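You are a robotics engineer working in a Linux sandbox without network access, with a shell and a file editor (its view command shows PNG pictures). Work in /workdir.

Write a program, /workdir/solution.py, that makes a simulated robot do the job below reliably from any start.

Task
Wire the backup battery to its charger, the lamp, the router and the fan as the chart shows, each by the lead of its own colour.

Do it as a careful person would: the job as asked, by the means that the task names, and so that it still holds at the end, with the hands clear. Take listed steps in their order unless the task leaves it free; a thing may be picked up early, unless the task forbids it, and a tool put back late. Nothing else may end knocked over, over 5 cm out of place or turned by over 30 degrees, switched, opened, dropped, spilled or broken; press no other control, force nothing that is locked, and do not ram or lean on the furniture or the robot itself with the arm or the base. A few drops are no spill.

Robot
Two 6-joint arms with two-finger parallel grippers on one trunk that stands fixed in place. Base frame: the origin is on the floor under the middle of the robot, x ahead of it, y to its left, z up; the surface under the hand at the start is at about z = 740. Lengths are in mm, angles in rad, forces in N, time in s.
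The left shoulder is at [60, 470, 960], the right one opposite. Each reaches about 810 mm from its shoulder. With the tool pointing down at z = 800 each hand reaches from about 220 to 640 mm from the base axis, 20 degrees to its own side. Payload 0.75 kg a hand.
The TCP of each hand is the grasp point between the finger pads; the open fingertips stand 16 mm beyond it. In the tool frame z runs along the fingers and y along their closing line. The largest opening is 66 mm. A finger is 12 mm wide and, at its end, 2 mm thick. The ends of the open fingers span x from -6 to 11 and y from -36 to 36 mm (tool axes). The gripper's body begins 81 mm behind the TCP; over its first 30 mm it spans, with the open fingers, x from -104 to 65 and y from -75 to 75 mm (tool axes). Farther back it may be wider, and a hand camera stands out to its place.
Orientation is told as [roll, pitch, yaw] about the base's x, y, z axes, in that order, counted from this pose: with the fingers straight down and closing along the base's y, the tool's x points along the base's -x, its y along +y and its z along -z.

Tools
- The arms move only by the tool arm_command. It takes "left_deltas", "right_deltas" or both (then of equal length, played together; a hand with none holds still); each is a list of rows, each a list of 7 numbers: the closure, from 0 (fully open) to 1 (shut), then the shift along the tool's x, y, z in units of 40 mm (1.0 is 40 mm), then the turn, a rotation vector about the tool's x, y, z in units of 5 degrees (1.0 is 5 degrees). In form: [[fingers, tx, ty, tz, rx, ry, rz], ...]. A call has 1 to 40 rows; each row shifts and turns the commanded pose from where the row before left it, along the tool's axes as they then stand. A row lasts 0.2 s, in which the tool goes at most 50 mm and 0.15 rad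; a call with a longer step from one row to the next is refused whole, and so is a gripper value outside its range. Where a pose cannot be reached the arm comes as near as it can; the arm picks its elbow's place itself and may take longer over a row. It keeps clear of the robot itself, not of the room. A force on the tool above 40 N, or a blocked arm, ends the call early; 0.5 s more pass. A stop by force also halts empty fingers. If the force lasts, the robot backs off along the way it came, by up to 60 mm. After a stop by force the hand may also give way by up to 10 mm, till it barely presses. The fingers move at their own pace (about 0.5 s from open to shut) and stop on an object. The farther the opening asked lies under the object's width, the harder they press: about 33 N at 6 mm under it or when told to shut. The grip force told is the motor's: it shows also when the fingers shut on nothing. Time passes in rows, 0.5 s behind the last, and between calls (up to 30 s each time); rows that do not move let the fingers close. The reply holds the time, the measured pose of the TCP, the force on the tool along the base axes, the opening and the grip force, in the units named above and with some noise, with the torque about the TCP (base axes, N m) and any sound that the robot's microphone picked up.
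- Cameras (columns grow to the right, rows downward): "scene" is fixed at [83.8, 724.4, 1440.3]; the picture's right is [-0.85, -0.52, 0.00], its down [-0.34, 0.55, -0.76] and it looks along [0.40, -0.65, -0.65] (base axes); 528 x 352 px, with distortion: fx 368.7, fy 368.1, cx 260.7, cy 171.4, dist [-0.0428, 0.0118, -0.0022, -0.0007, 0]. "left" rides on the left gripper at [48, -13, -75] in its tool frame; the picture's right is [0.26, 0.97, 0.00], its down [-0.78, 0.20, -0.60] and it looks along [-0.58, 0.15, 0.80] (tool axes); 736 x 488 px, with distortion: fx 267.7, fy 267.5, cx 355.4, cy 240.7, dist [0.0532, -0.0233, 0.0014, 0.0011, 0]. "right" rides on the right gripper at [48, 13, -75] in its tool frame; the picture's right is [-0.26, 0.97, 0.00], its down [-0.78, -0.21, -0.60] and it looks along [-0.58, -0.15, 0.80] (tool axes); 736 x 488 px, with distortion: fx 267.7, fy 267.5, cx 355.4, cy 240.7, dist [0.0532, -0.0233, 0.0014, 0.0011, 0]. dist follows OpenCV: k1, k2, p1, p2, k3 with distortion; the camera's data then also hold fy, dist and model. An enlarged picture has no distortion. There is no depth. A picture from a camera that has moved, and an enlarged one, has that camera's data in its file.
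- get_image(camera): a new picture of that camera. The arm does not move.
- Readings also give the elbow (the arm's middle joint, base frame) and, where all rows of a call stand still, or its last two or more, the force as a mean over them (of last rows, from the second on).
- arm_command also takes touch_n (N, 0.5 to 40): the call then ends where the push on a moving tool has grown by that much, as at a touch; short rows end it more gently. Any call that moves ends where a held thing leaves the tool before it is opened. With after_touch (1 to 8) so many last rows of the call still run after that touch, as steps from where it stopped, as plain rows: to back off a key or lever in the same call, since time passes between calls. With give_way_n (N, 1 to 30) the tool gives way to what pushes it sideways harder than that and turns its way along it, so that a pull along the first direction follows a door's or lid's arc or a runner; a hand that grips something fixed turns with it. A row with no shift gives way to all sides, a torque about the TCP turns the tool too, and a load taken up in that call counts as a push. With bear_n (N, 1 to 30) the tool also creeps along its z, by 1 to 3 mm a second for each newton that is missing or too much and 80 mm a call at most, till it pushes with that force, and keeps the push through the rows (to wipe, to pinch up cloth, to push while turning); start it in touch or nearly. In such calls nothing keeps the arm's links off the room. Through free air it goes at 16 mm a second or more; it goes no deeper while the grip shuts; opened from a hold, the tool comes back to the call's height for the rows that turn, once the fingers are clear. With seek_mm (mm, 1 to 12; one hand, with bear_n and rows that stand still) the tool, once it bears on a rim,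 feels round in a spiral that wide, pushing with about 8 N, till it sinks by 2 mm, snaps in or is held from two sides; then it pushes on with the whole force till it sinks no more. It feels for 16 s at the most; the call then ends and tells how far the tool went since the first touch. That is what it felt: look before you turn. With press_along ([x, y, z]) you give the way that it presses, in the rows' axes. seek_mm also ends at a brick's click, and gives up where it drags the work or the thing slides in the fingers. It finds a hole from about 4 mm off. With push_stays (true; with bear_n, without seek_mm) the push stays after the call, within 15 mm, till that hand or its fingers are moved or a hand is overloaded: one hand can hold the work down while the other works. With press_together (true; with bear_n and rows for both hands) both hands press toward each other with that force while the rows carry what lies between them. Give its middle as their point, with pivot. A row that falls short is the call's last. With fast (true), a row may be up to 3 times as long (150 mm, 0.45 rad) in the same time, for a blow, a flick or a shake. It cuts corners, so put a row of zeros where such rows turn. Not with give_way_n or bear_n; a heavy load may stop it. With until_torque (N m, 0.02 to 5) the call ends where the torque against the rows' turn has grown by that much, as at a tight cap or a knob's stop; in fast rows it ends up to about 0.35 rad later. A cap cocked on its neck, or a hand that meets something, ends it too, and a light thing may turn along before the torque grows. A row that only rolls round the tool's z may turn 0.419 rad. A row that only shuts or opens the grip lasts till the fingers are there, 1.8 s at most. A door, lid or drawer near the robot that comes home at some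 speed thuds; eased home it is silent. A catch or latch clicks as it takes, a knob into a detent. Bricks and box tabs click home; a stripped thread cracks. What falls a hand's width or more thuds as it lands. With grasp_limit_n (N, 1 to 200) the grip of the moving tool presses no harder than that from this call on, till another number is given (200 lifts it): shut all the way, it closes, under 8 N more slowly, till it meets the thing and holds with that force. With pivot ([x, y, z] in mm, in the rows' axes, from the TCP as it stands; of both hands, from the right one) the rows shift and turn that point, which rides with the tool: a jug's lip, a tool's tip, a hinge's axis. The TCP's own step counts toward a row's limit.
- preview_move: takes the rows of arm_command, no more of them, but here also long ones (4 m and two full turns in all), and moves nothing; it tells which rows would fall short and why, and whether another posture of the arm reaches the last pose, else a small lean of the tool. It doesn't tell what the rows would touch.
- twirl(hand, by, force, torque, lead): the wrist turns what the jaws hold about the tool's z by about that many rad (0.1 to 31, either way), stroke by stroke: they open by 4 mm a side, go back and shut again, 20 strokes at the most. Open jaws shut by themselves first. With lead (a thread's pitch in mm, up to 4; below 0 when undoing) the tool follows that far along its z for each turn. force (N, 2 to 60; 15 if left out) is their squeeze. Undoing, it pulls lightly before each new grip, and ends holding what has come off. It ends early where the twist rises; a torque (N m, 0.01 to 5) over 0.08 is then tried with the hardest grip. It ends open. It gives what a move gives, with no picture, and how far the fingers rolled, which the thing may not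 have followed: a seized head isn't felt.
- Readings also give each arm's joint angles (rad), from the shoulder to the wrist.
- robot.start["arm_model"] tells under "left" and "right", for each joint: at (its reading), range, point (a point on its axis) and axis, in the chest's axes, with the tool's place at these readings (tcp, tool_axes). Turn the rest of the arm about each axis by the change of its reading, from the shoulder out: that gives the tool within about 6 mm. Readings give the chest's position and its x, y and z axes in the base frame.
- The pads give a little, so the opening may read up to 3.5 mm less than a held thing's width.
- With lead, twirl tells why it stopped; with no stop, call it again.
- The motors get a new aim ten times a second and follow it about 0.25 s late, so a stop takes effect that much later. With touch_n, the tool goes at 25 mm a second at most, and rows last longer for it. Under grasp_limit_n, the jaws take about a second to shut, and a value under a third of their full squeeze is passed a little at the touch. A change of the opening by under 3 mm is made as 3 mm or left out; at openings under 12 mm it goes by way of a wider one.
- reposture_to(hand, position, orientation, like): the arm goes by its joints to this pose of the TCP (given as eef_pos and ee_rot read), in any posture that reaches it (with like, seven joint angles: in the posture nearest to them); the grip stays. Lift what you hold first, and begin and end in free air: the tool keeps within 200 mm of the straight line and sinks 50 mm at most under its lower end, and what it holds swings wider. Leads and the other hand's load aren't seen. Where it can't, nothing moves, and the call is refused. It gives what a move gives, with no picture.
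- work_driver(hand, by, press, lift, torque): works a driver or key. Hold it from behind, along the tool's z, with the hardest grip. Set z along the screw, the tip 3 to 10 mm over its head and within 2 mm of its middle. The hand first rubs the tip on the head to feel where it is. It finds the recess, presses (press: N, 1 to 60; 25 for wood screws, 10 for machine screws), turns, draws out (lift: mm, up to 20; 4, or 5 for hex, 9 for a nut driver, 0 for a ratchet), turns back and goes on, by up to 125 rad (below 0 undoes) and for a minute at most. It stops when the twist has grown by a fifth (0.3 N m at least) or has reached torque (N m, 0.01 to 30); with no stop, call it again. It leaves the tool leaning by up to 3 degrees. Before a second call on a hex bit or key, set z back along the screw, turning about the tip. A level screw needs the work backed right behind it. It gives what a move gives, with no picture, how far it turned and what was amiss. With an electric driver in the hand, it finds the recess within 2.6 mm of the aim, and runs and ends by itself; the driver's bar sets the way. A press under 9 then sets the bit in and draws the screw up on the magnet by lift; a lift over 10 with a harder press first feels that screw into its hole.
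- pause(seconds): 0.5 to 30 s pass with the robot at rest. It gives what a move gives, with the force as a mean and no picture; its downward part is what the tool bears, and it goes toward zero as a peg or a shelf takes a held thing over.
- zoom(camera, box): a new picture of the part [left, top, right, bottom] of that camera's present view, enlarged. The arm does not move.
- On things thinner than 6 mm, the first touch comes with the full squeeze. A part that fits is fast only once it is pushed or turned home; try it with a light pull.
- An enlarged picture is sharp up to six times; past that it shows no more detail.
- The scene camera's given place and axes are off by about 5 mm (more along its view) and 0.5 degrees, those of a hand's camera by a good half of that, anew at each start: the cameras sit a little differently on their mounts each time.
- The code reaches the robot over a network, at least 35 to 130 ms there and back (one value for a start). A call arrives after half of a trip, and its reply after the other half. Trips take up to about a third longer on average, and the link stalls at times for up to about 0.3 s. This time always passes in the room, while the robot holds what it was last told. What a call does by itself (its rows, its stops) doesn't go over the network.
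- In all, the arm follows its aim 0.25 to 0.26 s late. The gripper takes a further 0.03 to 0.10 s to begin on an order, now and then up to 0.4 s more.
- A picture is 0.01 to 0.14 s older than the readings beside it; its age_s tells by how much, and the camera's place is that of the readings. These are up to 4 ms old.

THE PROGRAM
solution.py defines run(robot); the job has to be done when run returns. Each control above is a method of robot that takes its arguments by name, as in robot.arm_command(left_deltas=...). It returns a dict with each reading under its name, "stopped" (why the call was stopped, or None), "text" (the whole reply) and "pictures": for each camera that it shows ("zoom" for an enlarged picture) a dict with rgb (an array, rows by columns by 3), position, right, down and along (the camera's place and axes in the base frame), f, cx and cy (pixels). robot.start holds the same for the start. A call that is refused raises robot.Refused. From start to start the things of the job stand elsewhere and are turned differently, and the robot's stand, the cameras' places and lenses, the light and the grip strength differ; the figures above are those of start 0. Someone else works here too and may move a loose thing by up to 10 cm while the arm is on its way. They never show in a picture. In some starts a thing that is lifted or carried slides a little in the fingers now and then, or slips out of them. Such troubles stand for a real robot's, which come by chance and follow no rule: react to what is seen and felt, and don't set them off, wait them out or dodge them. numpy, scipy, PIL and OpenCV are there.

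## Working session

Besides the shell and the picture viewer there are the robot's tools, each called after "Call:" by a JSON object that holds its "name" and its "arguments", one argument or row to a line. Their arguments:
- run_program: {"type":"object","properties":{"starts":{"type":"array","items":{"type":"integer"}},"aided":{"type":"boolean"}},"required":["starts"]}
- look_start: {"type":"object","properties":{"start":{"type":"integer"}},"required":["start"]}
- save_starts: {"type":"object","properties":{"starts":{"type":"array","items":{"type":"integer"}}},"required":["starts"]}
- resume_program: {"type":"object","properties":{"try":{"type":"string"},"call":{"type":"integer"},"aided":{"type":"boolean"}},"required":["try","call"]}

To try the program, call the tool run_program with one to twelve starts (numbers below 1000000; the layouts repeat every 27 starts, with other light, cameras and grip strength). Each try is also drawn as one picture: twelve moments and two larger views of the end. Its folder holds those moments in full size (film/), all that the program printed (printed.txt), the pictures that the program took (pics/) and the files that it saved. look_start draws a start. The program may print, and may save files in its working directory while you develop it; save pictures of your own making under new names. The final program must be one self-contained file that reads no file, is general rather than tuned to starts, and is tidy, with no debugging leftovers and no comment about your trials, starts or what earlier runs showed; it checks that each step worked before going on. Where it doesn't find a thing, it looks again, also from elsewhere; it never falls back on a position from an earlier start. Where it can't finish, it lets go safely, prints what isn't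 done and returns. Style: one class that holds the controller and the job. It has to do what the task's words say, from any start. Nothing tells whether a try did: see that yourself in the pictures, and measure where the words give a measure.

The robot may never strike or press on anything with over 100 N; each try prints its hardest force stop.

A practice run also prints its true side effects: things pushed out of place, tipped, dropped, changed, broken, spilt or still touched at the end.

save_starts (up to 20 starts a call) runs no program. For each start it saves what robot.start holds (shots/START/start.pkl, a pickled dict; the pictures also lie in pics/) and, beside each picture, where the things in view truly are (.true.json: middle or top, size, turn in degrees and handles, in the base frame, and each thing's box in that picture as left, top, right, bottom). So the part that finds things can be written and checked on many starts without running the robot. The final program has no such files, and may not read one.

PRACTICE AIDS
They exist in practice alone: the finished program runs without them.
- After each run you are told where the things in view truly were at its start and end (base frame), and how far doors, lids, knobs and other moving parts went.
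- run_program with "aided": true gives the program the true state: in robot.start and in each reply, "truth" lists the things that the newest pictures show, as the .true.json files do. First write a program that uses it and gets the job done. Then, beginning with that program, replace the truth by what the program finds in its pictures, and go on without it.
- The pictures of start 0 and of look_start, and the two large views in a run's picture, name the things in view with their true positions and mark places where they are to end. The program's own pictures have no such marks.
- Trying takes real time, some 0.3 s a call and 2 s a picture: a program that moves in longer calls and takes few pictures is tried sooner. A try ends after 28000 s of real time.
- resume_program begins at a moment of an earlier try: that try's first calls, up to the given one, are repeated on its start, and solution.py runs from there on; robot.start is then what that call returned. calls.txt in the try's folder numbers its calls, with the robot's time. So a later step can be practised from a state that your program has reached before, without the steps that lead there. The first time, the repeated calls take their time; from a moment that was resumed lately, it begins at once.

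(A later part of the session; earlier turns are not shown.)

View /workdir/tmp/last8.png

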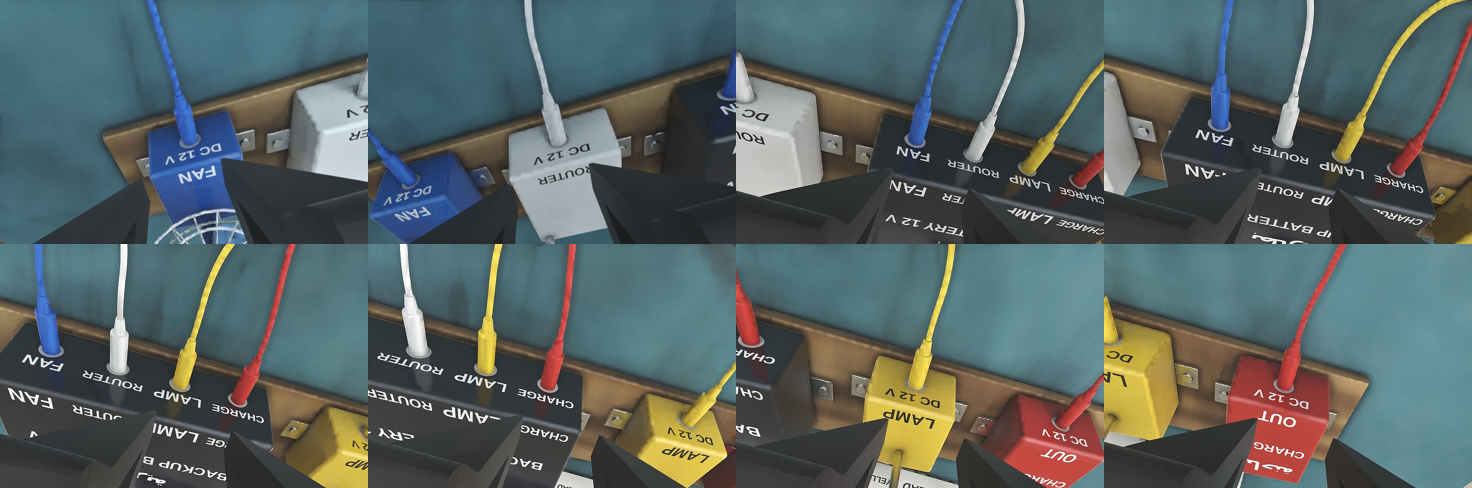

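```bash
cd /workdir && ls runs/043_start810020 && cat last8.py && grep -n -i "chart" solution.py
```

```text
calls.txt
film
film.png
pics
printed.txt
solution.py
import sys,glob
from PIL import Image
rows=[]
for d in sys.argv[1:]:
    f=sorted(glob.glob(f'runs/{d}/pics/*_zoom.png'))[-8:]
    rows+= [f[:4],f[4:]]
W,H=368,244
im=Image.new('RGB',(4*W,len(rows)*H))
for j,r in enumerate(rows):
    for i,p in enumerate(r): im.paste(Image.open(p).resize((W,H)),(i*W,j*H))
im.save('tmp/last8.png')
39:# The sockets from left to right: name, place along the board, colour of the face, the chart's lead for it.
49:# the lamp's shade and stem, the router's aerials, the fan's cage, and the chart behind them.
```

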